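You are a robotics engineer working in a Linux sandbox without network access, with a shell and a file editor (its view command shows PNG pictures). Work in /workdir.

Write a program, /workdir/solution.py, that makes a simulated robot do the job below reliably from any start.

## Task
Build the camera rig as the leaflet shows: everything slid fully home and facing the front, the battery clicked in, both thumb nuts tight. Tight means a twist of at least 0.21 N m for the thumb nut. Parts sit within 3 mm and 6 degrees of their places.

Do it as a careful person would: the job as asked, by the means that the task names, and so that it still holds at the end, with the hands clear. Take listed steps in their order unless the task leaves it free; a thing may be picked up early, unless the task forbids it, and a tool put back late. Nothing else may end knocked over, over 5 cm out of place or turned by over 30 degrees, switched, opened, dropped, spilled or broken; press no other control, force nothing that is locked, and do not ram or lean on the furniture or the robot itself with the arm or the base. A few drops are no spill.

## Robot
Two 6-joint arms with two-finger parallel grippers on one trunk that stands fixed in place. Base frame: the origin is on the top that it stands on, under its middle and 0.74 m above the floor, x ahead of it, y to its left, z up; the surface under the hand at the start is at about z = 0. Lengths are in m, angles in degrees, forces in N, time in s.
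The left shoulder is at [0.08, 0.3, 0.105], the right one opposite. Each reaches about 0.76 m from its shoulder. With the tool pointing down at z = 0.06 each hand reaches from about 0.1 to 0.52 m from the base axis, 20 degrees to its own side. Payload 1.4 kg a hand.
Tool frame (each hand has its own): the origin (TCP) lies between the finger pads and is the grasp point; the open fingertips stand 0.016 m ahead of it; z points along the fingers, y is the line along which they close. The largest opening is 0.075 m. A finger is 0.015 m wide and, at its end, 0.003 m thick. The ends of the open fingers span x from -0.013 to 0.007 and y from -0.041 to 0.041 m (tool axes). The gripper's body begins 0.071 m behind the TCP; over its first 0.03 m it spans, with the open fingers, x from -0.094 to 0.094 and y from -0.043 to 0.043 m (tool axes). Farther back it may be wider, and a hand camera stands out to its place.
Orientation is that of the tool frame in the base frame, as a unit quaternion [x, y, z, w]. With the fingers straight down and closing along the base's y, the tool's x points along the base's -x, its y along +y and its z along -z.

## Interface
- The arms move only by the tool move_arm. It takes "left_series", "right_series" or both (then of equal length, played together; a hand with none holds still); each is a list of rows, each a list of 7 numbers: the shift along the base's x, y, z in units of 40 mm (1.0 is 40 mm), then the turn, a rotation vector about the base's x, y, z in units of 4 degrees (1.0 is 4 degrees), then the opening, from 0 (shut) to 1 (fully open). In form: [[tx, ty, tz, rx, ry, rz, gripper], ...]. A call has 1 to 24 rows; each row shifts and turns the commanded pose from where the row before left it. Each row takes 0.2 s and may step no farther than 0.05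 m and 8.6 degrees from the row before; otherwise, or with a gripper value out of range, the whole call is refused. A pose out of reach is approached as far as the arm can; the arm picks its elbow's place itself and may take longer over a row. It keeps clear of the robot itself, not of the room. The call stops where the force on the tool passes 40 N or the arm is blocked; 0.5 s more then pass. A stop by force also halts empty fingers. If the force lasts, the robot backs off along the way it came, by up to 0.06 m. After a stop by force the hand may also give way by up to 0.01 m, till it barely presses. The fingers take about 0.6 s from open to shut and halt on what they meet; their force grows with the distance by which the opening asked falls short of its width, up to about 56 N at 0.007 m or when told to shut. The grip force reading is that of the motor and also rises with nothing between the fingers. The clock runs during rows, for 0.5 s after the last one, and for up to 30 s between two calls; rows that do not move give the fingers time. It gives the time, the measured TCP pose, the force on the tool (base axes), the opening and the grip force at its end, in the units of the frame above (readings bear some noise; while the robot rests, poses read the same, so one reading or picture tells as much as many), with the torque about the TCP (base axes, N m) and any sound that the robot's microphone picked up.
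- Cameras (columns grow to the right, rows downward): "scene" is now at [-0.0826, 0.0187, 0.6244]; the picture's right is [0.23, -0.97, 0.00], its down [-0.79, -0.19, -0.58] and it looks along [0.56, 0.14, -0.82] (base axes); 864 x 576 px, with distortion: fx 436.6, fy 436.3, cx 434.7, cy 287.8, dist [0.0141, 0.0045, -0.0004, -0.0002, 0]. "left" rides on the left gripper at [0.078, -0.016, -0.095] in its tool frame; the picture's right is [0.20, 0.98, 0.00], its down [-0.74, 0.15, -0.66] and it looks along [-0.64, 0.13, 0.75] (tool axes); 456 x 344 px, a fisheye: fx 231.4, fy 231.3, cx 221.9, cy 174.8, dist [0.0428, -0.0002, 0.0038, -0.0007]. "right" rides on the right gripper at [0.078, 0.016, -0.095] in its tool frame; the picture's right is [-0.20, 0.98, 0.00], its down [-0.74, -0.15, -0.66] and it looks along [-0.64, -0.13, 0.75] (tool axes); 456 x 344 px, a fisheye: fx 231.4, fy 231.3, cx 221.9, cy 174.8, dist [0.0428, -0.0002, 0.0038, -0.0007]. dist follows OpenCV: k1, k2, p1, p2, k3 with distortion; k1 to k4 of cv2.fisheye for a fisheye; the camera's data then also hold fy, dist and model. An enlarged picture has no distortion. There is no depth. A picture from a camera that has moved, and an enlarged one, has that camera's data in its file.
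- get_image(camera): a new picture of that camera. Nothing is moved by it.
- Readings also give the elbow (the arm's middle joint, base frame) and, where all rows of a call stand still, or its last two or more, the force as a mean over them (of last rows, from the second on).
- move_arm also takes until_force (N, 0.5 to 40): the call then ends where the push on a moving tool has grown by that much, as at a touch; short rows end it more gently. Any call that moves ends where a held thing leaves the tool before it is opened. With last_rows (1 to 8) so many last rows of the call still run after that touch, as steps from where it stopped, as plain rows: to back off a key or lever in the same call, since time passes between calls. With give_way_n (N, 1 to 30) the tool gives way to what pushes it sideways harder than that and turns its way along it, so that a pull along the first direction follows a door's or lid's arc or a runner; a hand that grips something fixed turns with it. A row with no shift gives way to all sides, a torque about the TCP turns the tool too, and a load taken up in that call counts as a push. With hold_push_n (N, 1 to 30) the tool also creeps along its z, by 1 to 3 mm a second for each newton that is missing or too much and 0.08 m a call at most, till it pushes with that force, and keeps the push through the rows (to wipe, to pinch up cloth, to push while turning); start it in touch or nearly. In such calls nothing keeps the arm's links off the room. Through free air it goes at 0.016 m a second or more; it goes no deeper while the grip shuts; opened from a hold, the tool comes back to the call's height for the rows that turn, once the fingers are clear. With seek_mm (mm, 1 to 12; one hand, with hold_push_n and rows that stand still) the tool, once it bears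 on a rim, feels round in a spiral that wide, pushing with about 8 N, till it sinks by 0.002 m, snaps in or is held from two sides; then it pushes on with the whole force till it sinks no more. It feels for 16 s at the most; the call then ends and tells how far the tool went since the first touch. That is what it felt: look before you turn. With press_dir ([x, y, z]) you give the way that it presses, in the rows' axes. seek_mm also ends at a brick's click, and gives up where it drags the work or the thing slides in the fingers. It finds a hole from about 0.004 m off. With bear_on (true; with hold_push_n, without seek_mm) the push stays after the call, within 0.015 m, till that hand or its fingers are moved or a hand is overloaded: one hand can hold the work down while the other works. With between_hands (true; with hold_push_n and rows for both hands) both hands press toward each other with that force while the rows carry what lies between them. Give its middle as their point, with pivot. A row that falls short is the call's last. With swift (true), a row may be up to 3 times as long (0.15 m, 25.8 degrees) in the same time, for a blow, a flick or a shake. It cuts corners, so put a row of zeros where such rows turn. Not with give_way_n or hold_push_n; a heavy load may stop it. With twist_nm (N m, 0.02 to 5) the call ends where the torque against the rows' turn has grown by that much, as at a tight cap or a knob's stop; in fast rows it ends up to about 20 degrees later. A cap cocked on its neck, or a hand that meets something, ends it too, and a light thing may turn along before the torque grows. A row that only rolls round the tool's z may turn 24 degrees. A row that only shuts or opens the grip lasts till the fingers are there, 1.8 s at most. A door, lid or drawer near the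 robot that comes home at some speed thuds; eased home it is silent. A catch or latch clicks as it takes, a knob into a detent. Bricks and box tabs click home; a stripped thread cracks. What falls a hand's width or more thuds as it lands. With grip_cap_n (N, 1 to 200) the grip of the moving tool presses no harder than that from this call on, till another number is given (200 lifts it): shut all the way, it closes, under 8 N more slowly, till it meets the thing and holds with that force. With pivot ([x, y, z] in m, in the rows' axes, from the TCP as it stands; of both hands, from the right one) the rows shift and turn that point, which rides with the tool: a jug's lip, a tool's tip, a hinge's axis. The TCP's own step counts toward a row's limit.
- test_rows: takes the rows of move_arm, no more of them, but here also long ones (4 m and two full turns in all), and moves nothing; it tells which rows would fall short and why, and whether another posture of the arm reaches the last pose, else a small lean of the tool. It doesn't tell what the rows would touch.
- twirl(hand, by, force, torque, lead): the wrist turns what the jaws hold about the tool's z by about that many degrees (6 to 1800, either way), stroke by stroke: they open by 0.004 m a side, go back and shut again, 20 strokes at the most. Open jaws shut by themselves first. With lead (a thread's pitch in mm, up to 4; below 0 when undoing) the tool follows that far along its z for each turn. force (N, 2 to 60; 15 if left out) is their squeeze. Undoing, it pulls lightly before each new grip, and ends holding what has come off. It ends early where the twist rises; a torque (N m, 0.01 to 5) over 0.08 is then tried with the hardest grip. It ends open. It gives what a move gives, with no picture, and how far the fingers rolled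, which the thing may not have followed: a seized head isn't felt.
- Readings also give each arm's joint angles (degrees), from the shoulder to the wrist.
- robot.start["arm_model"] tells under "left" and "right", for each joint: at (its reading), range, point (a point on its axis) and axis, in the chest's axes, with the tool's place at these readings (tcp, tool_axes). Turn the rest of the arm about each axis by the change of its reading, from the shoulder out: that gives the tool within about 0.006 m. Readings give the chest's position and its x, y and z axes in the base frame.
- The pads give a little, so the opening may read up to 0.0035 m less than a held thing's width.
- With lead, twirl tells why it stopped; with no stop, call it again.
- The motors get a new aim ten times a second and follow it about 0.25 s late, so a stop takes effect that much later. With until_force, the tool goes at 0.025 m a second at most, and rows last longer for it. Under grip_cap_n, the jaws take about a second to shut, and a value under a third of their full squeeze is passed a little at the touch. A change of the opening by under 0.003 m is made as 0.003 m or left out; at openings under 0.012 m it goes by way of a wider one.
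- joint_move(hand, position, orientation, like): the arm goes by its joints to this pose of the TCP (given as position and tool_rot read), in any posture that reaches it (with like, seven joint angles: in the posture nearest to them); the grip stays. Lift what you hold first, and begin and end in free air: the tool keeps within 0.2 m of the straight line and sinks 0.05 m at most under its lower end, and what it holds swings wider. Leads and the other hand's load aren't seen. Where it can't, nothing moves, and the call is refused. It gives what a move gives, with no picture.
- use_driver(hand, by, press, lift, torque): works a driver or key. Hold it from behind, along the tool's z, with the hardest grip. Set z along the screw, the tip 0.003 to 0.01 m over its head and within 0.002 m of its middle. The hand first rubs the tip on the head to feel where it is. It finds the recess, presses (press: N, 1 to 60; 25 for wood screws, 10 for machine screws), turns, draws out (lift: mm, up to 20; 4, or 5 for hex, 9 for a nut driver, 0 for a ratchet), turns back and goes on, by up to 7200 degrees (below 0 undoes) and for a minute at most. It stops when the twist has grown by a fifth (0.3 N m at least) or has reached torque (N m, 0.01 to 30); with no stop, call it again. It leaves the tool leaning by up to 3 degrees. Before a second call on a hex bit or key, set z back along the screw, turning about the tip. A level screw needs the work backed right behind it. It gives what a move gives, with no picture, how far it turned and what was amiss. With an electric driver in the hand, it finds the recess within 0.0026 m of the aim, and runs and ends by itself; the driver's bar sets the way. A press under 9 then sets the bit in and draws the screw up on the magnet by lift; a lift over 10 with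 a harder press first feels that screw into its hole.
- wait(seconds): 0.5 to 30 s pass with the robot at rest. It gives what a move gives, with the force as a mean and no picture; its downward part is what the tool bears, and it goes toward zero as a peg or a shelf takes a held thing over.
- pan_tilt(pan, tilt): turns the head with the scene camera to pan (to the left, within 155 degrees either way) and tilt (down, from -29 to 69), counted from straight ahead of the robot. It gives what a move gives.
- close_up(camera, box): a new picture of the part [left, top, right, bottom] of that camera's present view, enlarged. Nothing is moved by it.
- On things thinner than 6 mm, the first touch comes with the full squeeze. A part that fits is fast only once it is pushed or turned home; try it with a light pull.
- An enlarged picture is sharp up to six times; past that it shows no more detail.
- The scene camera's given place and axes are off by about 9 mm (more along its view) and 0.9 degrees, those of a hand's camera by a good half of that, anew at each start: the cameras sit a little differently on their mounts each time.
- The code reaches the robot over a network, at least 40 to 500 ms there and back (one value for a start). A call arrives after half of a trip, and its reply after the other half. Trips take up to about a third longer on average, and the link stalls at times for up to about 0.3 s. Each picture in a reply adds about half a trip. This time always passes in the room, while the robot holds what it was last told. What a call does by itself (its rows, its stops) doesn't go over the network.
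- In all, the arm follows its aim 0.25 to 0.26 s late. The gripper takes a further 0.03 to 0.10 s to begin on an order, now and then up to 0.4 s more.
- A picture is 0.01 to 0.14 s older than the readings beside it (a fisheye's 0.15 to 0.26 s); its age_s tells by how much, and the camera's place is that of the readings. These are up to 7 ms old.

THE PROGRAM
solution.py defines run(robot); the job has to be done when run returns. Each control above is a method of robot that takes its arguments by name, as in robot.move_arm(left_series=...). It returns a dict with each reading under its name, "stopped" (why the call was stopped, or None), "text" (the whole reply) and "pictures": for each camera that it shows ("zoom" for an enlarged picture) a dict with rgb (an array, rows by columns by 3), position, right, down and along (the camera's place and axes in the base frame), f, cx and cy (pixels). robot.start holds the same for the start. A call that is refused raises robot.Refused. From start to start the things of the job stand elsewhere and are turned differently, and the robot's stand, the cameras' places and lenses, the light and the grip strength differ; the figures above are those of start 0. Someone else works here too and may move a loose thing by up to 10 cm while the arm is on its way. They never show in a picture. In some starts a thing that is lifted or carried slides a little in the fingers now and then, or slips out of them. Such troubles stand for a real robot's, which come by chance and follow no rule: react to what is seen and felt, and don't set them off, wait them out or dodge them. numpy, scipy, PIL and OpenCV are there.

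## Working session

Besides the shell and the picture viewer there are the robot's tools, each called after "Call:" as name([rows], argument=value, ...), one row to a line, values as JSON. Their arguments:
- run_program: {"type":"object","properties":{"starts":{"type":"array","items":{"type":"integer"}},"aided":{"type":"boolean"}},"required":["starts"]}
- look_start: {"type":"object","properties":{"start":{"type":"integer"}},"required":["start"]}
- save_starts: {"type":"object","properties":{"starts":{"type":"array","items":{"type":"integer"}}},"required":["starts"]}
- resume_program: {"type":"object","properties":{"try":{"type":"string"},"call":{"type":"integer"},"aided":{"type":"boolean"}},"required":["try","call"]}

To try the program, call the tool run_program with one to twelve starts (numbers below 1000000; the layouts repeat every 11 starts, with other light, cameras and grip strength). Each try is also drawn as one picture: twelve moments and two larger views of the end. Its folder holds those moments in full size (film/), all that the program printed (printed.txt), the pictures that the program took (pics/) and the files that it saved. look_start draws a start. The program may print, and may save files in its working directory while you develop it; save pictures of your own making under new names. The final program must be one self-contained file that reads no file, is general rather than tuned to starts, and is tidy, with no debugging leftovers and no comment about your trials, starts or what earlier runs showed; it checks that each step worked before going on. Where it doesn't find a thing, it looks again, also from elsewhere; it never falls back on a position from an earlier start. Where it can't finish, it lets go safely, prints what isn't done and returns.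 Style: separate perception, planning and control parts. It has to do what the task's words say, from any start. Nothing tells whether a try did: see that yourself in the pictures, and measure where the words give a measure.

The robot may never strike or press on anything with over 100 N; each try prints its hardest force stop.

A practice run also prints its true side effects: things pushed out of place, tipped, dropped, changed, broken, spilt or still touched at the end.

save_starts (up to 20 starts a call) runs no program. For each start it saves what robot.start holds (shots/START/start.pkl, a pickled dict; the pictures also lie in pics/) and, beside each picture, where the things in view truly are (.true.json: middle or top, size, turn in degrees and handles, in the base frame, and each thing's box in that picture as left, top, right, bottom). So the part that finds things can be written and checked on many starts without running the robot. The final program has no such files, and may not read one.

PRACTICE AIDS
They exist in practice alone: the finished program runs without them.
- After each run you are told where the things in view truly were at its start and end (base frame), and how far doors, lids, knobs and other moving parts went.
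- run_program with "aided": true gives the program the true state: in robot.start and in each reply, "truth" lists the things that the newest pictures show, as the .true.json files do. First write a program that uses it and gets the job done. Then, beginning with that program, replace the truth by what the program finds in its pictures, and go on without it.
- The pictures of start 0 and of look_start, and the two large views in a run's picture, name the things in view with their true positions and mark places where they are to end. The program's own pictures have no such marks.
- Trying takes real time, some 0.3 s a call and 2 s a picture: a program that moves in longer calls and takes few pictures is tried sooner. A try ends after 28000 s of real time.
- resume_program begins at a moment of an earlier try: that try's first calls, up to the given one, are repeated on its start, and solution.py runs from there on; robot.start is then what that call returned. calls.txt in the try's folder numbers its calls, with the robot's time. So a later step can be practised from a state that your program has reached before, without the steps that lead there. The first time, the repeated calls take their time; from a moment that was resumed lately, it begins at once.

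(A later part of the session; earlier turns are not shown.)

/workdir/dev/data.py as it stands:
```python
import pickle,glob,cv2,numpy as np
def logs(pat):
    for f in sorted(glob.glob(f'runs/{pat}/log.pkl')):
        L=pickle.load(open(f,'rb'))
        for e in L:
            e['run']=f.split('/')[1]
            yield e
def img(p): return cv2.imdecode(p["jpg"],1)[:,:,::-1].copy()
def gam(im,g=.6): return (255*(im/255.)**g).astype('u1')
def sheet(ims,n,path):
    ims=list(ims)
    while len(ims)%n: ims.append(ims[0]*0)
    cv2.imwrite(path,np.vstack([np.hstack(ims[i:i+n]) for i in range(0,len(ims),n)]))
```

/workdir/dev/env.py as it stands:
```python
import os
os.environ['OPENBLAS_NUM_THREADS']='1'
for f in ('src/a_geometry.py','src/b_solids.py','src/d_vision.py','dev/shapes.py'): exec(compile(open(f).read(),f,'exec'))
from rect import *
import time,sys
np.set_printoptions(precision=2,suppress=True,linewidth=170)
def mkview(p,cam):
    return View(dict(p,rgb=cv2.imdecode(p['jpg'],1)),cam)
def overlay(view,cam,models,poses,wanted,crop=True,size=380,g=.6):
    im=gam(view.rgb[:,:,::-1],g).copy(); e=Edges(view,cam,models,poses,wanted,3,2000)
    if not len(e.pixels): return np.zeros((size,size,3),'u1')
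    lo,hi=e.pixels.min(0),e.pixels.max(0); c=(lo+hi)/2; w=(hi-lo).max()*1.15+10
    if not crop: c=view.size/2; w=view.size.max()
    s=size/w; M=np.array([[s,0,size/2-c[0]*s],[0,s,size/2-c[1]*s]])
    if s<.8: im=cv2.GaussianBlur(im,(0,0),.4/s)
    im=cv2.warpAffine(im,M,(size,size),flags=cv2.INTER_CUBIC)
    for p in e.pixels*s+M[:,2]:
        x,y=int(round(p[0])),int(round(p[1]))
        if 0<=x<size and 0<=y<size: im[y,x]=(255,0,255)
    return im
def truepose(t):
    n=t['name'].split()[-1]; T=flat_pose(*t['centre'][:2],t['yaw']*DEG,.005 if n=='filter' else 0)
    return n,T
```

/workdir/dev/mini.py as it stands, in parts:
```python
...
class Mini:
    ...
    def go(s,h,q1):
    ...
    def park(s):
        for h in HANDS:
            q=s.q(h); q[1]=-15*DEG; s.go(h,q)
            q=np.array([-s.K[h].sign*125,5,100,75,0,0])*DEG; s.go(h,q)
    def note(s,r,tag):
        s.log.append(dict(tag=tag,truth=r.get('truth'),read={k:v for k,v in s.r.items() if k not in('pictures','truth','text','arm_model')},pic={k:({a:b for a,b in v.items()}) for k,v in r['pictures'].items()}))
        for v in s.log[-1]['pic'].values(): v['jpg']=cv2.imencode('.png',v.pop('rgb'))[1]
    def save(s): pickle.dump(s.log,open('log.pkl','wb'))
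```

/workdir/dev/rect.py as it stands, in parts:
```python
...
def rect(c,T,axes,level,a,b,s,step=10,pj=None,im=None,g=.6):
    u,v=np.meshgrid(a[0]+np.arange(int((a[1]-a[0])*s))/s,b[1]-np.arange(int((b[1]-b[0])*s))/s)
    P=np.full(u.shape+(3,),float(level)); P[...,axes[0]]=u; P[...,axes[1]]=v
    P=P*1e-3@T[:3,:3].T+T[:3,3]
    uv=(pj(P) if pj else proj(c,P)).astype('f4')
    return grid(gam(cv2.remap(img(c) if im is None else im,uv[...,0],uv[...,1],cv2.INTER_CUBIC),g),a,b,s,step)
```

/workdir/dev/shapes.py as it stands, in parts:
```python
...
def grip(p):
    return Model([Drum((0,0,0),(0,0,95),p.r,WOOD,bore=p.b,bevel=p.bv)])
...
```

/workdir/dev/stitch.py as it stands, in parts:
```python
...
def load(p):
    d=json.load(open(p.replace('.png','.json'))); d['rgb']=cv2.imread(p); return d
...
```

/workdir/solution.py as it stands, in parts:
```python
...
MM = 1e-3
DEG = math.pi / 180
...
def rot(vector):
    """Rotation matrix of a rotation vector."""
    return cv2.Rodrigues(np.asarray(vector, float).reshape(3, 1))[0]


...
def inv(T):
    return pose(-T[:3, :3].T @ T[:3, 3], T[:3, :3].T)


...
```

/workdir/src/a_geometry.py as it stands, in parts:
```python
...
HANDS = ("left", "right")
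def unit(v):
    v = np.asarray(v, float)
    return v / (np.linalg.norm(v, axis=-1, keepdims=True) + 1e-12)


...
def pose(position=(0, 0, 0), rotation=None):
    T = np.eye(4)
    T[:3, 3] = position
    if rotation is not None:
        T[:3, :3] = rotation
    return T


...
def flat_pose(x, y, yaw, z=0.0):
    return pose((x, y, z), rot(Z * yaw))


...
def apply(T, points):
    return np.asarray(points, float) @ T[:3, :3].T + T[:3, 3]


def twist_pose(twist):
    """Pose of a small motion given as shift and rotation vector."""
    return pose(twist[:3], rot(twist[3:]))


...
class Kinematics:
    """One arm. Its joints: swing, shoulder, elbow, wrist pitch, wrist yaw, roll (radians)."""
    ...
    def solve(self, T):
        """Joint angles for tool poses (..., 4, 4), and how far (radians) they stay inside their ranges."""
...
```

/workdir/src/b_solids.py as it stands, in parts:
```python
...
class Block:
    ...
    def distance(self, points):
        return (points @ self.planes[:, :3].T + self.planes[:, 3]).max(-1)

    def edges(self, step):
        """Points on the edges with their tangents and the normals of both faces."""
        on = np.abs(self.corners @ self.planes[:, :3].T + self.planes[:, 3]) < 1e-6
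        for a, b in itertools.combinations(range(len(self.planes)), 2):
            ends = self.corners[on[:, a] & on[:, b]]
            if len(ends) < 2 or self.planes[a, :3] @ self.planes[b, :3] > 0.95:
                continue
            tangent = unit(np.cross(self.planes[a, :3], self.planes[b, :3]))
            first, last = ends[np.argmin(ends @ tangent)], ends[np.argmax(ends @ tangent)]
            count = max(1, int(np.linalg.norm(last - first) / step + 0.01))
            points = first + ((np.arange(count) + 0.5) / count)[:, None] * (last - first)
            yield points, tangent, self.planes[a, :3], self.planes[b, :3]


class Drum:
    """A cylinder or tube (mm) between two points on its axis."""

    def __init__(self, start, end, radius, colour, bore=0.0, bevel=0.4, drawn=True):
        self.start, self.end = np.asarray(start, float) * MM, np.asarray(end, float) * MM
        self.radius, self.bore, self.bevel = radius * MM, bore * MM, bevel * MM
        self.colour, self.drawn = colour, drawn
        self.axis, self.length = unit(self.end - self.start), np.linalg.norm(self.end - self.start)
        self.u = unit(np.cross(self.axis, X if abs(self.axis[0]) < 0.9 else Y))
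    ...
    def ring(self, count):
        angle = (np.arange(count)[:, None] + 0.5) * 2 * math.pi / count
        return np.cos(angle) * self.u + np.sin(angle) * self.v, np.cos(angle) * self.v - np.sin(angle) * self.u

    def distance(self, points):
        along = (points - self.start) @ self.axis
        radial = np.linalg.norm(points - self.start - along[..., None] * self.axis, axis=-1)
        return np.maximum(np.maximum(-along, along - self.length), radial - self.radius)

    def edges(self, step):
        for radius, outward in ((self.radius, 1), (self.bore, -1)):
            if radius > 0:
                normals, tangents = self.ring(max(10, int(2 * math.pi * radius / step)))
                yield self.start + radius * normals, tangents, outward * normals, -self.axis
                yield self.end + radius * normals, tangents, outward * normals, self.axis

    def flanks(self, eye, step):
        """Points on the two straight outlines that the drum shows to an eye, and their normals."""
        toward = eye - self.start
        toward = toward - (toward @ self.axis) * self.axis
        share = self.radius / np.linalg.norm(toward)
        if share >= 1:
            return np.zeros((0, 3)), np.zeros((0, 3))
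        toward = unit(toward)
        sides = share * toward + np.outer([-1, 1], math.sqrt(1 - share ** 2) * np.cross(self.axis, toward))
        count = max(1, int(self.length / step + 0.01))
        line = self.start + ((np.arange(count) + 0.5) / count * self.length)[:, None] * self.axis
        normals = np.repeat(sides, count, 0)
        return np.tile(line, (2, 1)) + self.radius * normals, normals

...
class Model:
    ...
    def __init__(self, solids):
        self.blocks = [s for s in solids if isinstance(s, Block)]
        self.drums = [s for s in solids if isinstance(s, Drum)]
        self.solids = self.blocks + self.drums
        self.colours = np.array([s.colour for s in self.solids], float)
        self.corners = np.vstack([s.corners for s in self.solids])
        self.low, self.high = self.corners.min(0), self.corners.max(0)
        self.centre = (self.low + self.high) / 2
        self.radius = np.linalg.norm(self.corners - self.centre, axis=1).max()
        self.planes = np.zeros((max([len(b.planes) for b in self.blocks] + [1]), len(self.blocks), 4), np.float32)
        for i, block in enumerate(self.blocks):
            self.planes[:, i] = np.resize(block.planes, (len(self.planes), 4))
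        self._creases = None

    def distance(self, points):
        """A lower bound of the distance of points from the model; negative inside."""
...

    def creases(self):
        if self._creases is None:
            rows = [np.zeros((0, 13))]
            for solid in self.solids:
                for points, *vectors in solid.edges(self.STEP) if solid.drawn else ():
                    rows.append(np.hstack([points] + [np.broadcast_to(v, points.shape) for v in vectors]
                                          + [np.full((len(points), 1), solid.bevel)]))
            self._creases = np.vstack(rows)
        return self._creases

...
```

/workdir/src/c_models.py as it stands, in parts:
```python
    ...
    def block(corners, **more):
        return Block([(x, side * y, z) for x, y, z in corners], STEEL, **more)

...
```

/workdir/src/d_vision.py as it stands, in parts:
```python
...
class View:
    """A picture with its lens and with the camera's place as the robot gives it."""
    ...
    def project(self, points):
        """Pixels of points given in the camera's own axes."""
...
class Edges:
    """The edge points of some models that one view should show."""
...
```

View /workdir/start0/pics/000_scene.png

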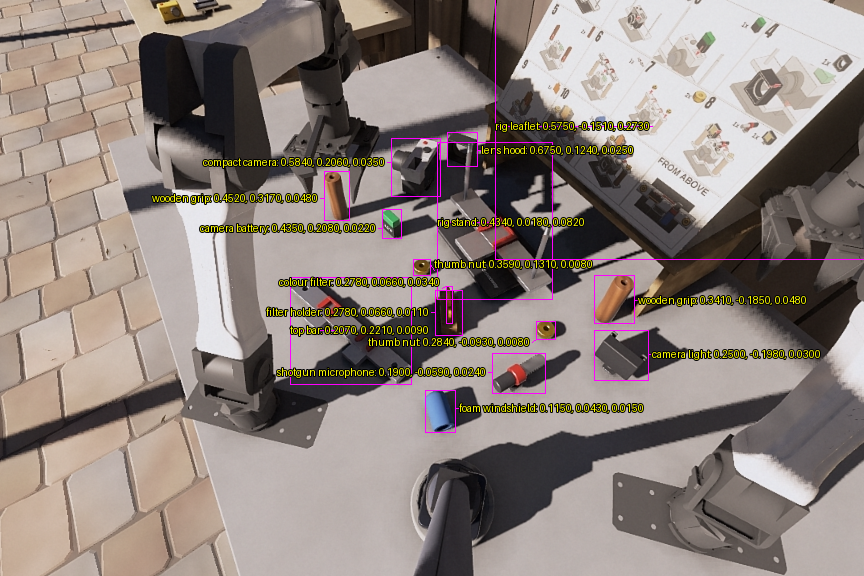

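View /workdir/out/leaf.png

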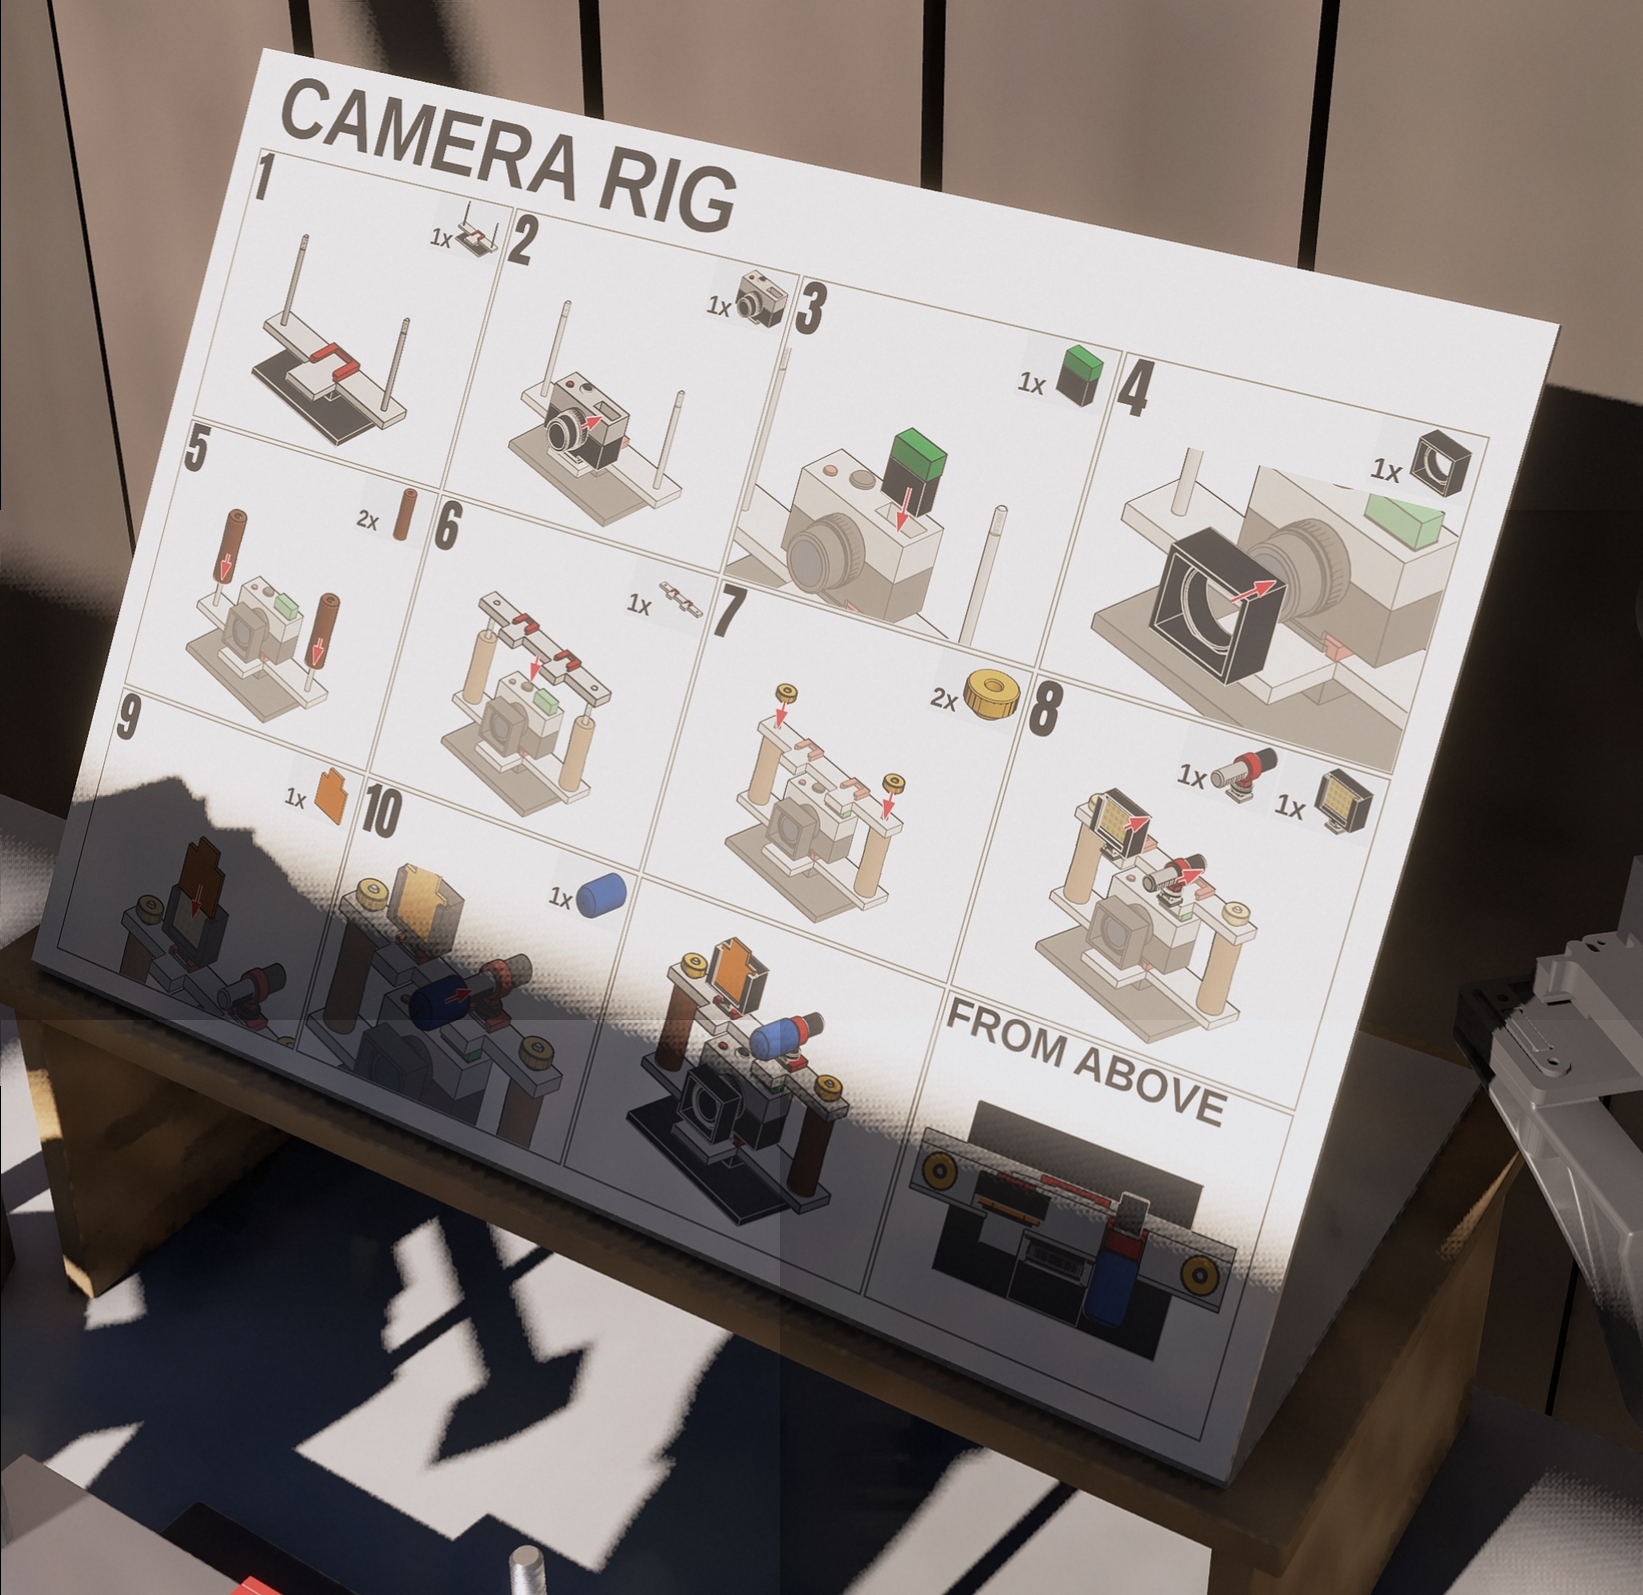

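View /workdir/start0/pics/000_left.png

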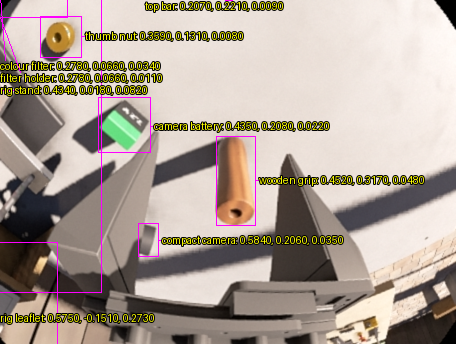

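```bash
cd /workdir; cat dev/cal1.py dev/obs.py dev/show.py dev/rect.py; python3 -c "
import json,glob
for s in range(11):
    seen={}
    for f in glob.glob(f'shots/{s}/**/*.true.json',recursive=True):
        d=json.load(open(f))
        d=d if isinstance(d,list) else d.get('things',d)
        for t in d:
            seen[(t['name'],tuple(round(c,3) for c in t['centre']))]=t
    print(s,'; '.join(f\"{k[0].split()[-1]} {k[1][0]:.2f},{k[1][1]:.2f} {t['yaw']:.0f}{'T' if t['tilt']>45 else ''}\" for k,t in sorted(seen.items())))
"; ls runs/006_start12; cat runs/006_start12/printed.txt | head -30
```

```text
exec(open('dev/env.py').read())
M={k:BUILD[k](PAR[k]) for k in BUILD}
out={}
for run in sorted(glob.glob('runs/006*')):
    run=run.split('/')[1]; E=[e for e in logs(run) if e['tag']!='wide']
    views=[mkview(e['pic']['zoom'],'scene') for e in E]
    names=['plate']; poses=[np.eye(4)]
    for e in E:
        t=e['tag']
        if t['name']=='plate' or t.get('tilt'): continue
        n,T=truepose(t); names.append(n); poses.append(T)
        if n=='filter': names.append('holder'); poses.append(shift(z=-.005)@T)
    models=[M[n] for n in names]
    t0=time.time()
    want=[i for i,n in enumerate(names) if n in('plate','grip','nut','hood','bar','windshield','stand','camera','light','microphone')]
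    f=Fit(views,models,want,lambda x:([v.given@twist_pose(x) for v in views],poses),np.diag([.006,.006,.012,.012,.012,.012])**2).run(searches=3)
    x0=f.x
    print(run,f.x[:3]*1e3,f.x[3:]/DEG,{names[i]:round(f.support[i],2) for i in want},round(time.time()-t0,1))
    out[run]=x0
pickle.dump(out,open('dev/cal1.pkl','wb'))
exec(open('dev/env.py').read())
def scene_obs():
    cal=pickle.load(open('dev/cal1.pkl','rb')); O=[]
    for run in cal:
        E=[e for e in logs(run) if e['tag']!='wide']
        things=[]
        for e in E:
            t=e['tag']
            if t['name']=='plate' or t.get('tilt'): continue
            n,T=truepose(t); things.append((n,T))
            if n=='filter': things.append(('holder',shift(z=-.005)@T))
        for e in E:
            t=e['tag']
            if t.get('tilt'): continue
            v=mkview(e['pic']['zoom'],'scene'); cam=v.given@twist_pose(cal[run])
            L=[('plate',np.eye(4))] if t['name']=='plate' else [truepose(t)]
            if L[0][0]=='filter': L.append(('holder',shift(z=-.005)@L[0][1]))
            for n,T in L:
                O.append(dict(run=run,name=n,T=T,view=v,cam=cam,others=[(a,b) for a,b in things if not(a==n and np.allclose(b,T)) and np.linalg.norm(b[:2,3]-T[:2,3])<.25]))
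    return O
exec(open('dev/obs.py').read())
M={k:BUILD[k](PAR[k]) for k in BUILD}; O=scene_obs(); ims=[]; size=int(sys.argv[1]); n=int(sys.argv[2])
for a in sys.argv[3:]:
    name,idx=a.split(':'); L=[o for o in O if o['name']==name]
    for i in idx:
        o=L[int(i)]; ims.append(overlay(o['view'],o['cam'],[M[name]]+[M[a] for a,b in o['others']],[o['T']]+[b for a,b in o['others']],[0],size=size))
sheet(ims,n,'out/a.png')
from data import *
def proj(c,P):
    p=P-c['position']; z=p@c['along']; return np.stack([p@c['right']/z*c['f']+c['cx'],p@c['down']/z*c['f']+c['cy']],-1)
def grid(im,a,b,s,step=10):
    for u in range(int(np.ceil(a[0]/step))*step,int(a[1])+1,step):
        x=int((u-a[0])*s); ov=im.copy(); cv2.line(ov,(x,0),(x,im.shape[0]),(0,255,255),1); im=cv2.addWeighted(ov,.3,im,.7,0); cv2.putText(im,str(u),(x-8,10),0,.35,(0,0,255),1)
    for v in range(int(np.ceil(b[0]/step))*step,int(b[1])+1,step):
        y=int((b[1]-v)*s); ov=im.copy(); cv2.line(ov,(0,y),(im.shape[1],y),(0,255,255),1); im=cv2.addWeighted(ov,.3,im,.7,0); cv2.putText(im,str(v),(0,y+4),0,.35,(0,0,255),1)
    return im
def rect(c,T,axes,level,a,b,s,step=10,pj=None,im=None,g=.6):
    u,v=np.meshgrid(a[0]+np.arange(int((a[1]-a[0])*s))/s,b[1]-np.arange(int((b[1]-b[0])*s))/s)
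    P=np.full(u.shape+(3,),float(level)); P[...,axes[0]]=u; P[...,axes[1]]=v
    P=P*1e-3@T[:3,:3].T+T[:3,3]
    uv=(pj(P) if pj else proj(c,P)).astype('f4')
    return grid(gam(cv2.remap(img(c) if im is None else im,uv[...,0],uv[...,1],cv2.INTER_CUBIC),g),a,b,s,step)
0 battery 0.43,0.21 -126; light 0.25,-0.20 55; filter 0.28,0.07 -164; camera 0.58,0.21 171; holder 0.28,0.07 -164; windshield 0.12,0.04 119; hood 0.68,0.12 -105; leaflet 0.57,-0.15 -135; stand 0.43,0.02 -137; microphone 0.19,-0.06 45; nut 0.28,-0.09 44; nut 0.36,0.13 -115; bar 0.21,0.22 -118; grip 0.34,-0.18 -126; grip 0.45,0.32 -145
1 battery 0.28,0.26 -106T; light 0.27,0.06 13; filter 0.48,-0.12 -58; camera 0.44,0.30 -90; holder 0.48,-0.12 -58; windshield 0.26,-0.21 -166; hood 0.28,0.38 -179; leaflet 0.66,0.10 -90; stand 0.43,0.11 -89; microphone 0.65,-0.18 125; nut 0.28,-0.04 -3; nut 0.31,0.12 74; bar 0.18,0.17 81; grip 0.34,-0.15 138; grip 0.36,0.28 25
2 battery 0.58,0.34 73T; light 0.32,-0.18 55; filter 0.34,0.03 -167; camera 0.67,0.26 -133; holder 0.34,0.02 -167; windshield 0.20,-0.10 -175; hood 0.69,0.39 -16; leaflet 0.65,-0.01 -135; stand 0.48,0.17 -136; microphone 0.26,0.10 151; nut 0.38,0.26 -61; nut 0.47,0.34 -112; bar 0.36,0.46 8; grip 0.35,-0.07 129; grip 0.75,0.33 103
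3 battery 0.48,0.23 -111; light 0.18,-0.15 114; filter 0.23,-0.03 -109; camera 0.61,0.23 -101; holder 0.23,-0.03 -109; windshield 0.14,-0.01 165; hood 0.73,0.28 -5; leaflet 0.61,-0.12 -135; stand 0.46,0.05 -136; microphone 0.23,0.11 37; nut 0.30,0.04 104; nut 0.43,0.18 -147; bar 0.36,0.29 74; grip 0.27,-0.21 15; grip 0.82,0.28 62
4 battery 0.49,0.40 104T; light 0.24,-0.10 117; filter 0.26,0.08 -149; camera 0.62,0.34 -119; holder 0.26,0.08 -149; windshield 0.20,0.00 136; hood 0.42,0.50 114; leaflet 0.61,0.03 -135; stand 0.43,0.20 -134; microphone 0.38,-0.19 -177; nut 0.28,0.19 -134; nut 0.36,0.30 -140; bar 0.24,0.41 -180; grip 0.18,0.17 128; grip 0.74,0.31 -111
5 battery 0.36,0.53 6T; light 0.47,0.04 14; filter 0.38,0.07 -85; camera 0.45,0.55 -3; holder 0.38,0.07 -85; windshield 0.48,-0.11 158; hood 0.28,0.61 -20; stand 0.42,0.30 -90; microphone 0.32,0.05 13; nut 0.29,0.27 46; nut 0.41,0.46 -126; bar 0.20,0.37 -82; grip 0.18,0.18 27
6 battery 0.42,0.41 123T; light 0.09,-0.10 -56; filter 0.24,0.02 -123; camera 0.55,0.32 -166; holder 0.24,0.02 -123; windshield 0.10,0.15 -17; hood 0.53,0.46 108; leaflet 0.57,-0.01 -135; stand 0.41,0.16 -135; microphone 0.26,-0.10 -170; nut 0.24,0.14 -112; nut 0.34,0.27 -114; bar 0.27,0.43 -127; grip 0.16,-0.06 81; grip 0.69,0.39 50
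7 battery 0.56,0.36 -6T; light 0.13,-0.13 24; filter 0.37,-0.06 -116; camera 0.65,0.29 -131; holder 0.37,-0.06 -116; windshield 0.21,0.10 -19; hood 0.74,0.37 4; leaflet 0.68,-0.04 -135; stand 0.54,0.11 -142; microphone 0.27,-0.13 -129; nut 0.39,0.14 114; nut 0.46,0.25 -62; bar 0.34,0.27 31; grip 0.37,-0.28 128; grip 0.63,0.39 -84
8 battery 0.23,-0.11 -20T; light 0.72,-0.52 125; filter 0.60,-0.35 -58; camera 0.28,-0.01 -20; windshield 0.36,-0.44 124; hood 0.13,0.07 -43; leaflet 0.61,-0.03 -45; stand 0.45,-0.18 -40; microphone 0.64,-0.46 -108; nut 0.32,-0.25 -9; nut 0.42,-0.35 -30; bar 0.23,-0.29 -51; grip 0.11,-0.12 58; grip 0.61,-0.25 -140
9 battery 0.35,0.23 -129; light 0.12,-0.12 -169; filter 0.22,-0.03 -131; camera 0.57,0.26 -150; holder 0.22,-0.03 -131; windshield 0.21,0.22 -60; hood 0.72,0.31 -55; leaflet 0.57,-0.08 -135; stand 0.40,0.09 -133; microphone 0.02,-0.19 134; nut 0.25,0.14 -4; nut 0.39,0.30 -10; bar 0.30,0.39 -136; grip 0.22,-0.16 76; grip 0.71,0.23 6
10 battery 0.52,0.34 -171T; light 0.35,-0.32 88; filter 0.28,-0.07 -125; camera 0.62,0.21 98; holder 0.28,-0.07 -125; windshield 0.15,0.07 152; hood 0.59,0.38 -90; leaflet 0.61,-0.12 -135; stand 0.43,0.05 -135; microphone 0.29,-0.17 -71; nut 0.28,0.08 -160; nut 0.42,0.22 100; bar 0.29,0.25 -123; grip 0.13,-0.13 172; grip 0.67,0.32 -17
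calls.txt
film
film.png
log.pkl
pics
printed.txt
solution.py
```

```bash
cd /workdir; python3 - <<'E'
import re
s=open('src/b_solids.py').read()
s=s.replace('''            yield points, tangent, self.planes[a, :3], self.planes[b, :3]

''','''            yield points, tangent, self.planes[a, :3], self.planes[b, :3]

    def faces(self, step):
        spans = [np.arange(a, b + step, step) for a, b in zip(self.corners.min(0), self.corners.max(0))]
        grid = np.stack(np.meshgrid(*spans), -1).reshape(-1, 3)
        for plane in self.planes:
            height = grid @ plane[:3] + plane[3]
            points = (grid - height[:, None] * plane[:3])[np.abs(height) < 0.55 * step]
            yield points[self.distance(points) < 1e-6]

''')
s=s.replace('''    def flanks(self, eye, step):''','''    def faces(self, step):
        for along in np.arange(step, self.length, step):
            yield self.start + along * self.axis + self.radius * self.ring(int(7 * self.radius / step) + 3)[0]
        for radius, end in itertools.product(np.arange(self.bore, self.radius, step), (self.start, self.end)):
            yield end + radius * self.ring(int(7 * radius / step) + 1)[0]

    def flanks(self, eye, step):''')
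s=s.replace('''    def creases(self):''','''    def skin(self, step):
        """Points all over the surface, about a step apart."""
        if step not in self._skins:
            points = np.vstack([block.corners for block in self.blocks]
                               + [edge[0] for solid in self.solids for edge in solid.edges(step)]
                               + [face for solid in self.solids for face in solid.faces(step)])
            points = points[self.distance(points) > -0.1 * MM]
            self._skins[step] = points[np.unique(np.floor(points / (0.8 * step)), axis=0, return_index=True)[1]]
        return self._skins[step]

    def creases(self):''')
s=s.replace("        self._creases = None\n\n    def distance","        self._creases, self._skins = None, {}\n\n    def distance")
open('src/b_solids.py','w').write(s)
E
cat > dev/k2.py <<'E'
for f in ('a_geometry','b_solids','c_models'): exec(open(f'src/{f}.py').read())
print(len(FINGERS[0].skin(.005)),len(FINGERS[0].skin(.008)),len(PALMS['left'].skin(.014)),{k:len(m.skin(.006)) for k,m in MODELS.items() if k not in('easel','plates')})
import pickle
S=pickle.load(open('shots/0/start.pkl','rb')); print(S.keys()); K=Kinematics('left',S['arm_model']['left']); print(K.low/DEG,K.high/DEG)
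for z in (.01,.05,.1,.15,.2,.25,.3):
    row=[]
    for r in (.15,.2,.3,.35,.4,.45,.5,.55,.6,.65,.7):
        ts=np.arange(-60,120,2); T=np.array([pose((.06+r,.3,z),rot(Y*(math.pi-t*DEG))) for t in ts]); q,room=K.solve(T); ok=ts[room>3*DEG]
        row.append(f'{ok.min():4d}..{ok.max():<4d}' if len(ok) else '    --    ')
    print(z,''.join(row))
E
python3 dev/k2.py; head -c 700 shots/1/pics/000_scene.true.json 2>/dev/null || find shots/1 -name '*.true.json'; ls runs/005_start1/pics | head -50
```

```text
845 374 401 {'stand': 3017, 'bar': 845, 'camera': 1296, 'hood': 379, 'light': 545, 'microphone': 299, 'holder': 351, 'windshield': 252, 'filter': 220, 'battery': 158, 'grip': 337, 'nut': 86}
dict_keys(['stopped', 'text', 'clock', 'left_position', 'left_tool_rot', 'left_contact_force', 'left_ft_torque', 'left_gripper_width', 'left_grasp_force', 'left_joint angles', 'left_elbow', 'right_position', 'right_tool_rot', 'right_contact_force', 'right_ft_torque', 'right_gripper_width', 'right_grasp_force', 'right_joint angles', 'right_elbow', 'chest position', 'chest axes', 'head pan, tilt', 'pictures', 'arm_model'])
[-173.  -88.    2.  -88.  -88. -118.] [148. 118. 175.  88.  88. 118.]
0.01  -56..48   -44..48   -26..62   -20..76   -10..80    -2..82     8..86    20..92    32..96    42..104   56..116 
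0.05  -44..52   -34..60   -20..68   -14..82    -6..84     2..88    12..90    22..96    34..100   46..106   58..118 
0.1  -22..58   -20..68   -10..78    -6..88     0..92     8..94    16..96    28..100   38..104   50..112   62..118 
0.15   -2..64    -4..76     0..88     4..98     8..100   14..100   24..102   34..106   44..110   54..116   66..118 
0.2   16..72    12..82    10..100   14..108   18..108   22..108   30..108   40..112   50..116   60..118   72..118 
0.25   30..74    24..92    22..112   22..116   26..114   32..114   38..116   48..118   56..118   66..118   78..118 
0.3   42..74    36..104   32..118   32..118   36..118   40..118   48..118   56..118   64..118   74..118   86..118 
{"time_s": 0.0, "things": [{"name": "rig stand", "centre": [0.434, 0.107, 0.082], "size": [0.25, 0.13, 0.164], "yaw": -89.0, "tilt": 0, "foot_top_z": [0.0, 0.164], "box": [394, 147, 541, 269]}, {"name": "compact camera", "centre": [0.443, 0.304, 0.035], "size": [0.1, 0.078, 0.07], "yaw": -90.0, "tilt": 0, "foot_top_z": [0.0, 0.07], "box": [333, 160, 394, 212]}, {"name": "lens hood", "centre": [0.281, 0.376, 0.025], "size": [0.056, 0.03, 0.05], "yaw": -179.0, "tilt": 0, "foot_top_z": [0.0, 0.05], "box": [270, 232, 305, 277]}, {"name": "wooden grip", "centre": [0.364, 0.281, 0.048], "size": [0.03, 0.03, 0.095], "yaw": 25.0, "tilt": 0, "foot_top_z": [0.0, 0.095], "box": [343, 197, 367, 246]}, {000_left.json
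000_left.png
000_right.json
000_right.png
000_scene.json
000_scene.png
038_scene.json
038_scene.png
039_zoom.json
039_zoom.png
041_scene.json
041_scene.png
042_zoom.json
042_zoom.png
044_scene.json
044_scene.png
045_zoom.json
045_zoom.png
047_scene.json
047_scene.png
048_zoom.json
048_zoom.png
049_zoom.json
049_zoom.png
```

```bash
cd /workdir; cat > dev/exp3.py <<'E'
def run(robot):
    m=Mini(robot); m.park()
    for h in HANDS:
        K=m.K[h]; sg=-K.sign
        P=np.array([.27,-sg*.03,.36]); z=np.array([0,-sg,0.])
        eye=np.array([-.08,0,.62]); d=unit(P-eye); d=unit(d-(d@z)*z)
        m.r=robot.pan_tilt(pan=sg*10,tilt=38)
        q=m.q(h); q[0]=0; q[1]=-15*DEG; q[2]=80*DEG; m.go(h,q)
        for ang in (-140,-90,-45,0,45,90,140,180):
            x=rot(z*ang*DEG)@d; T=pose(P,np.array([x,np.cross(z,x),z]).T); q,room=K.solve(T)
            print(h,ang,q/DEG,room/DEG)
            if room<1*DEG: continue
            m.go(h,q); m.r=robot.wait(seconds=.5); r=robot.get_image(camera='scene'); c=r['pictures']['scene']
            for back,w in((.09,190),(.03,90)):
                p=P-z*back-c['position']; zz=p@c['along']; u=p@c['right']/zz*c['f']+c['cx']; v=p@c['down']/zz*c['f']+c['cy']
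                m.note(robot.close_up(camera='scene',box=[u-w*1.2,v-w*.8,u+w*1.2,v+w*.8]),('side',h,ang,back))
        q=K.solve(pose((.25,sg*.1,.2),rot(Y*(math.pi-.4))))[0]; m.go(h,q)
        for g in (1,.66,.33,0):
            m.grip[h]=g; m.r=robot.move_arm(**{h+'_series':[[0]*6+[g]]*3})
            m.note(robot.get_image(camera=h),('own',h,g))
            m.note(robot.close_up(camera=h,box=[128,100,328,250]),('ownz',h,g))
            if g==1:
                m.note(robot.close_up(camera=h,box=[60,110,200,290]),('ownz',h,g))
                m.note(robot.close_up(camera=h,box=[250,110,390,290]),('ownz',h,g))
        m.grip[h]=1
        q=m.q(h); q[1]=-15*DEG; m.go(h,q); m.go(h,np.array([-K.sign*125,5,100,75,0,0])*DEG)
    m.save()
E
cat src/a_geometry.py dev/mini.py dev/exp3.py > solution.py
```

```text
(no output)
```

Call:
run_program(starts=[12], aided=true)

```text
start 12: the program ran to its end; ended at 106 s after 93 calls; force stops 0; side effects: none; picture: runs/007_start12/film.png
truly, at the start (base frame, m): rig stand middle [0.434, 0.107, 0.082], turned -89.0 degrees; compact camera middle [0.443, 0.304, 0.035], turned -90.0 degrees; lens hood middle [0.281, 0.376, 0.025], turned -179.0 degrees; wooden grip middle [0.364, 0.281, 0.048], turned 25.0 degrees; wooden grip middle [0.341, -0.148, 0.048], turned 138.0 degrees; top bar middle [0.178, 0.175, 0.009], turned 81.0 degrees; camera light middle [0.272, 0.057, 0.03], turned 13.0 degrees; colour filter middle [0.482, -0.116, 0.034], turned -58.0 degrees; shotgun microphone middle [0.647, -0.177, 0.024], turned 125.0 degrees; foam windshield middle [0.257, -0.21, 0.015], turned -166.0 degrees; camera battery middle [0.283, 0.26, 0.008], turned -106.0 degrees; thumb nut middle [0.309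, 0.121, 0.008], turned 74.0 degrees; thumb nut middle [0.281, -0.037, 0.008], turned -3.0 degrees; filter holder middle [0.482, -0.116, 0.011], turned -58.0 degrees; rig leaflet middle [0.664, 0.1, 0.273], turned -90.0 degrees
truly, at the end (base frame, m): rig stand middle [0.434, 0.107, 0.082], turned -89.0 degrees; compact camera middle [0.443, 0.304, 0.035], turned -90.0 degrees; lens hood middle [0.281, 0.376, 0.025], turned -179.0 degrees; wooden grip middle [0.364, 0.281, 0.048], turned 25.0 degrees; wooden grip middle [0.341, -0.148, 0.048], turned 138.0 degrees; top bar middle [0.178, 0.175, 0.009], turned 81.0 degrees; camera light middle [0.272, 0.057, 0.03], turned 13.0 degrees; colour filter middle [0.482, -0.116, 0.034], turned -58.0 degrees; shotgun microphone middle [0.647, -0.177, 0.024], turned 125.0 degrees; foam windshield middle [0.257, -0.21, 0.015], turned -166.0 degrees; camera battery middle [0.283, 0.26, 0.008], turned -106.0 degrees; thumb nut middle [0.309, 0.121, 0.008], turned 74.0 degrees; thumb nut middle [0.281, -0.037, 0.008], turned -3.0 degrees
left -140 [-32.81  -9.62 113.99 -14.37 -57.19 -86.61] 30.809225835705888
left -90 [-34.72 -12.41 108.77  -6.36 -55.28 -36.61] 32.71981094594736
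left -45 [-38.8  -17.77 110.76  -2.99 -51.2    8.39] 36.803300612538095
left 0 [-43.14 -23.17 118.15  -4.97 -46.86  53.39] 41.14159639922784
left 45 [-44.52 -25.24 126.78 -11.54 -45.48  98.39] 19.607074812607507
left 90 [-41.7  -22.   131.47 -19.47 -48.3  143.39] -25.392925187392493
left 140 [ -36.63  -14.97  128.51  -23.54  -53.37 -166.61] -48.60707481260751
left 180 [ -33.71  -10.8   121.52  -20.72  -56.29 -126.61] -8.607074812607504
right -140 [ 36.63 -14.97 128.51 -23.54  53.37 166.61] -48.60707481260751
right -90 [  41.7   -22.    131.47  -19.47   48.3  -143.39] -25.392925187392493
right -45 [ 44.52 -25.24 126.78 -11.54  45.48 -98.39] 19.607074812607507
right 0 [ 43.14 -23.17 118.15  -4.97  46.86 -53.39] 41.14159639922784
right 45 [ 38.8  -17.77 110.76  -2.99  51.2   -8.39] 36.803300612538095
right 90 [ 34.72 -12.41 108.77  -6.36  55.28  36.61] 32.71981094594736
right 140 [ 32.81  -9.62 113.99 -14.37  57.19  86.61] 30.809225835705888
right 180 [ 33.71 -10.8  121.52 -20.72  56.29 126.61] -8.607074812607479
```

```bash
cd /workdir; cat > dev/env.py <<'E'
import os,glob
os.environ['OPENBLAS_NUM_THREADS']='1'
for f in sorted(glob.glob('src/*.py')): exec(compile(open(f).read(),f,'exec'))
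from rect import *
import time,sys
np.set_printoptions(precision=2,suppress=True,linewidth=170)
def mkview(p,cam):
    return View(dict(p,rgb=cv2.imdecode(p['jpg'],1)),cam)
def overlay(view,cam,models,poses,wanted,crop=True,size=380,g=.6):
    im=gam(view.rgb[:,:,::-1],g).copy(); e=Edges(view,cam,models,poses,wanted,3,2000)
    if not len(e.pixels): return np.zeros((size,size,3),'u1')
    lo,hi=e.pixels.min(0),e.pixels.max(0); c=(lo+hi)/2; w=(hi-lo).max()*1.15+10
    if not crop: c=view.size/2; w=view.size.max()
    s=size/w; M=np.array([[s,0,size/2-c[0]*s],[0,s,size/2-c[1]*s]])
    if s<.8: im=cv2.GaussianBlur(im,(0,0),.4/s)
    im=cv2.warpAffine(im,M,(size,size),flags=cv2.INTER_CUBIC)
    for p in e.pixels*s+M[:,2]:
        x,y=int(round(p[0])),int(round(p[1]))
        if 0<=x<size and 0<=y<size: im[y,x]=(255,0,255)
    return im
def kind(n): return {'leaflet':'easel'}.get(n.split()[-1],n.split()[-1])
def truepose(t):
    n=kind(t['name']); T=flat_pose(*t['centre'][:2],t['yaw']*DEG,.005 if n=='filter' else 0)
    return n,T
def toolof(r,h): return pose(r[h+'_position'],Rotation.from_quat(r[h+'_tool_rot']).as_matrix())
E
cat > dev/v1.py <<'E'
exec(open('dev/env.py').read())
L=list(logs('007_start12'))
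S=[e for e in L if e['tag'][0]=='side' and e['tag'][1]=='left' and e['tag'][3]>.05]
sheet([cv2.resize(gam(img(e['pic']['zoom'])),None,fx=.75,fy=.75,interpolation=cv2.INTER_AREA) for e in S[:4]],2,'out/a.png')
S=[e for e in L if e['tag'][0][:3]=='own' and e['tag'][1]=='left']
def pad(i): o=np.zeros((460,456,3),'u1'); o[:min(460,i.shape[0]),:i.shape[1]]=i[:460]; return o
sheet([pad(gam(img(list(e['pic'].values())[0]))) for e in S[:6]],3,'out/b.png')
for e in S: p=list(e['pic'].values())[0]; print(e['tag'],img(p).shape,p['f'],p['cx'],p['cy'],e['read']['left_gripper_width'],e['read']['left_grasp_force'])
E
python3 dev/v1.py
```

```text
('own', 'left', 1) (344, 456, 3) 231.4 221.9 174.8 0.075 0.1
('ownz', 'left', 1) (456, 456, 3) 481.7 212.1 227.3 0.075 0.1
('ownz', 'left', 1) (456, 456, 3) 467.5 459.7 157.3 0.075 0.1
('ownz', 'left', 1) (456, 456, 3) 460.6 -18.1 157.2 0.075 0.1
('own', 'left', 0.66) (344, 456, 3) 231.4 221.9 174.8 0.0499 0.1
('ownz', 'left', 0.66) (456, 456, 3) 481.7 212.1 227.3 0.0499 0.1
('own', 'left', 0.33) (344, 456, 3) 231.4 221.9 174.8 0.0251 0.1
('ownz', 'left', 0.33) (456, 456, 3) 481.7 212.1 227.3 0.0251 0.1
('own', 'left', 0) (344, 456, 3) 231.4 221.9 174.8 0.0 46.3
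('ownz', 'left', 0) (456, 456, 3) 481.7 212.1 227.3 0.0 46.3
```

View /workdir/out/a.png

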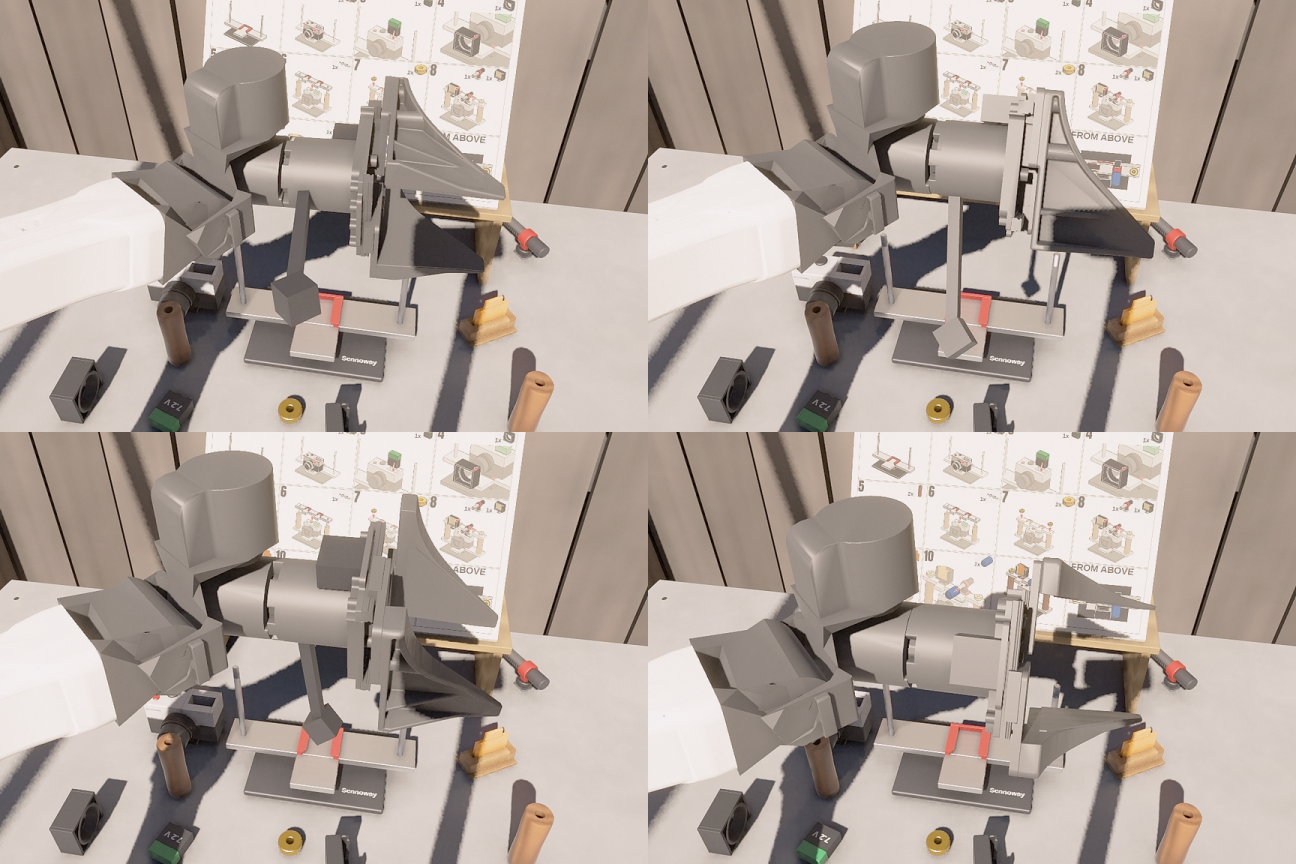

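View /workdir/out/b.png

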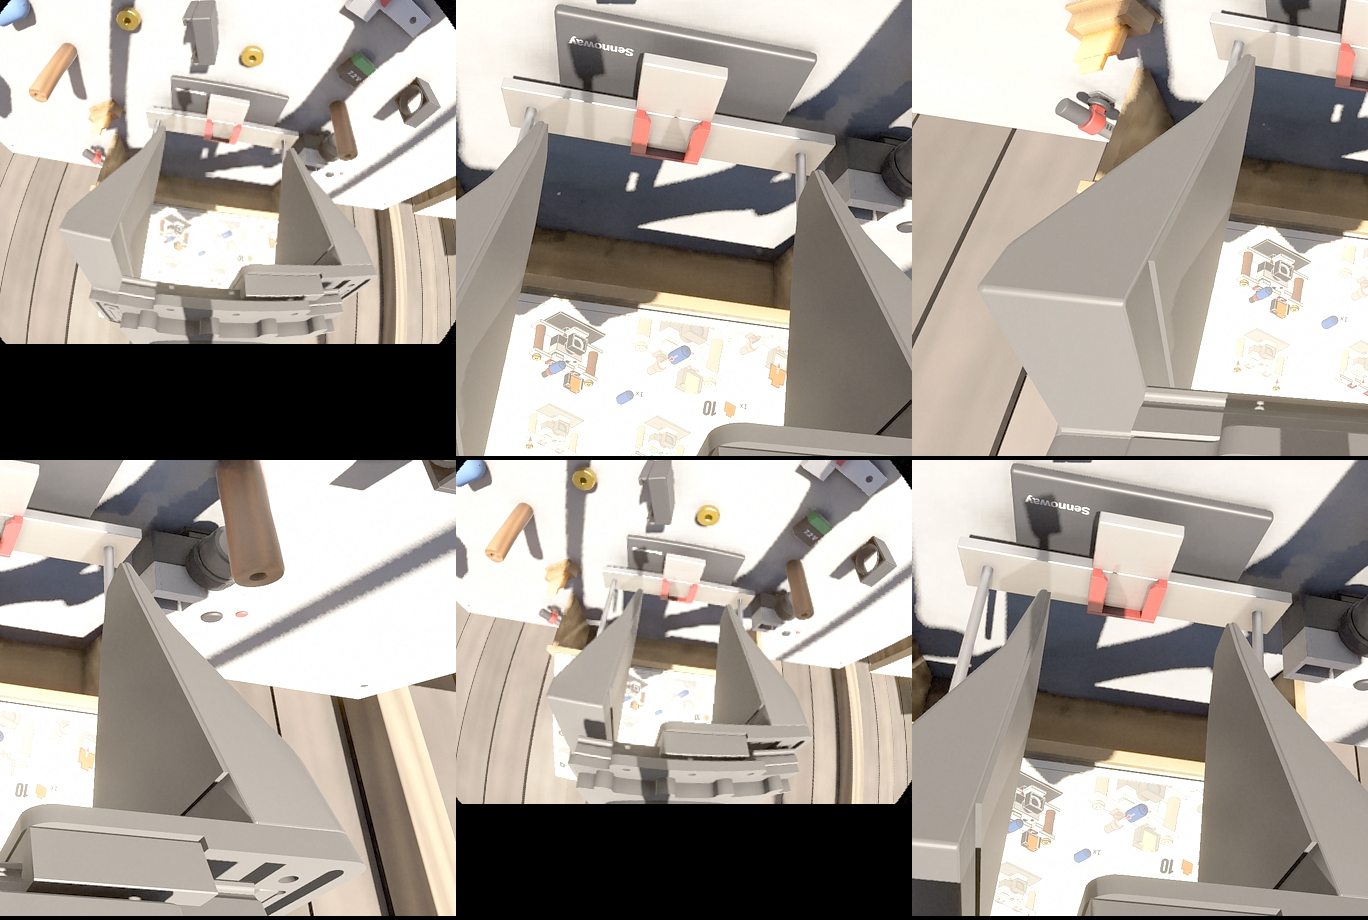

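```bash
cd /workdir; cat > dev/v2.py <<'E'
exec(open('dev/env.py').read())
L=list(logs('007_start12')); cal=pickle.load(open('dev/cal1.pkl','rb'))['006_start12']
def get(tag): return [e for e in L if e['tag']==tag][0]
ims=[]
for tag,axes,level,a,b in ((('side','left',-90,.09),(2,0),-37.5,(-200,40),(-130,130)),(('side','left',0,.09),(2,1),-44,(-200,40),(-130,130))):
    e=get(tag); v=mkview(e['pic']['zoom'],'scene'); cam=v.given@twist_pose(cal); T=toolof(e['read'],tag[1])
    print(apply(inv(T),cam[:3,3]))
    ims.append(rect(None,T,axes,level,a,b,3,20,pj=lambda P:v.project(apply(inv(cam),P)),im=img(e['pic']['zoom'])))
sheet(ims,2,'out/a.png')
E
python3 dev/v2.py
```

```text
[-0.02 -0.43 -0.05]
[-0.43  0.02 -0.05]
```

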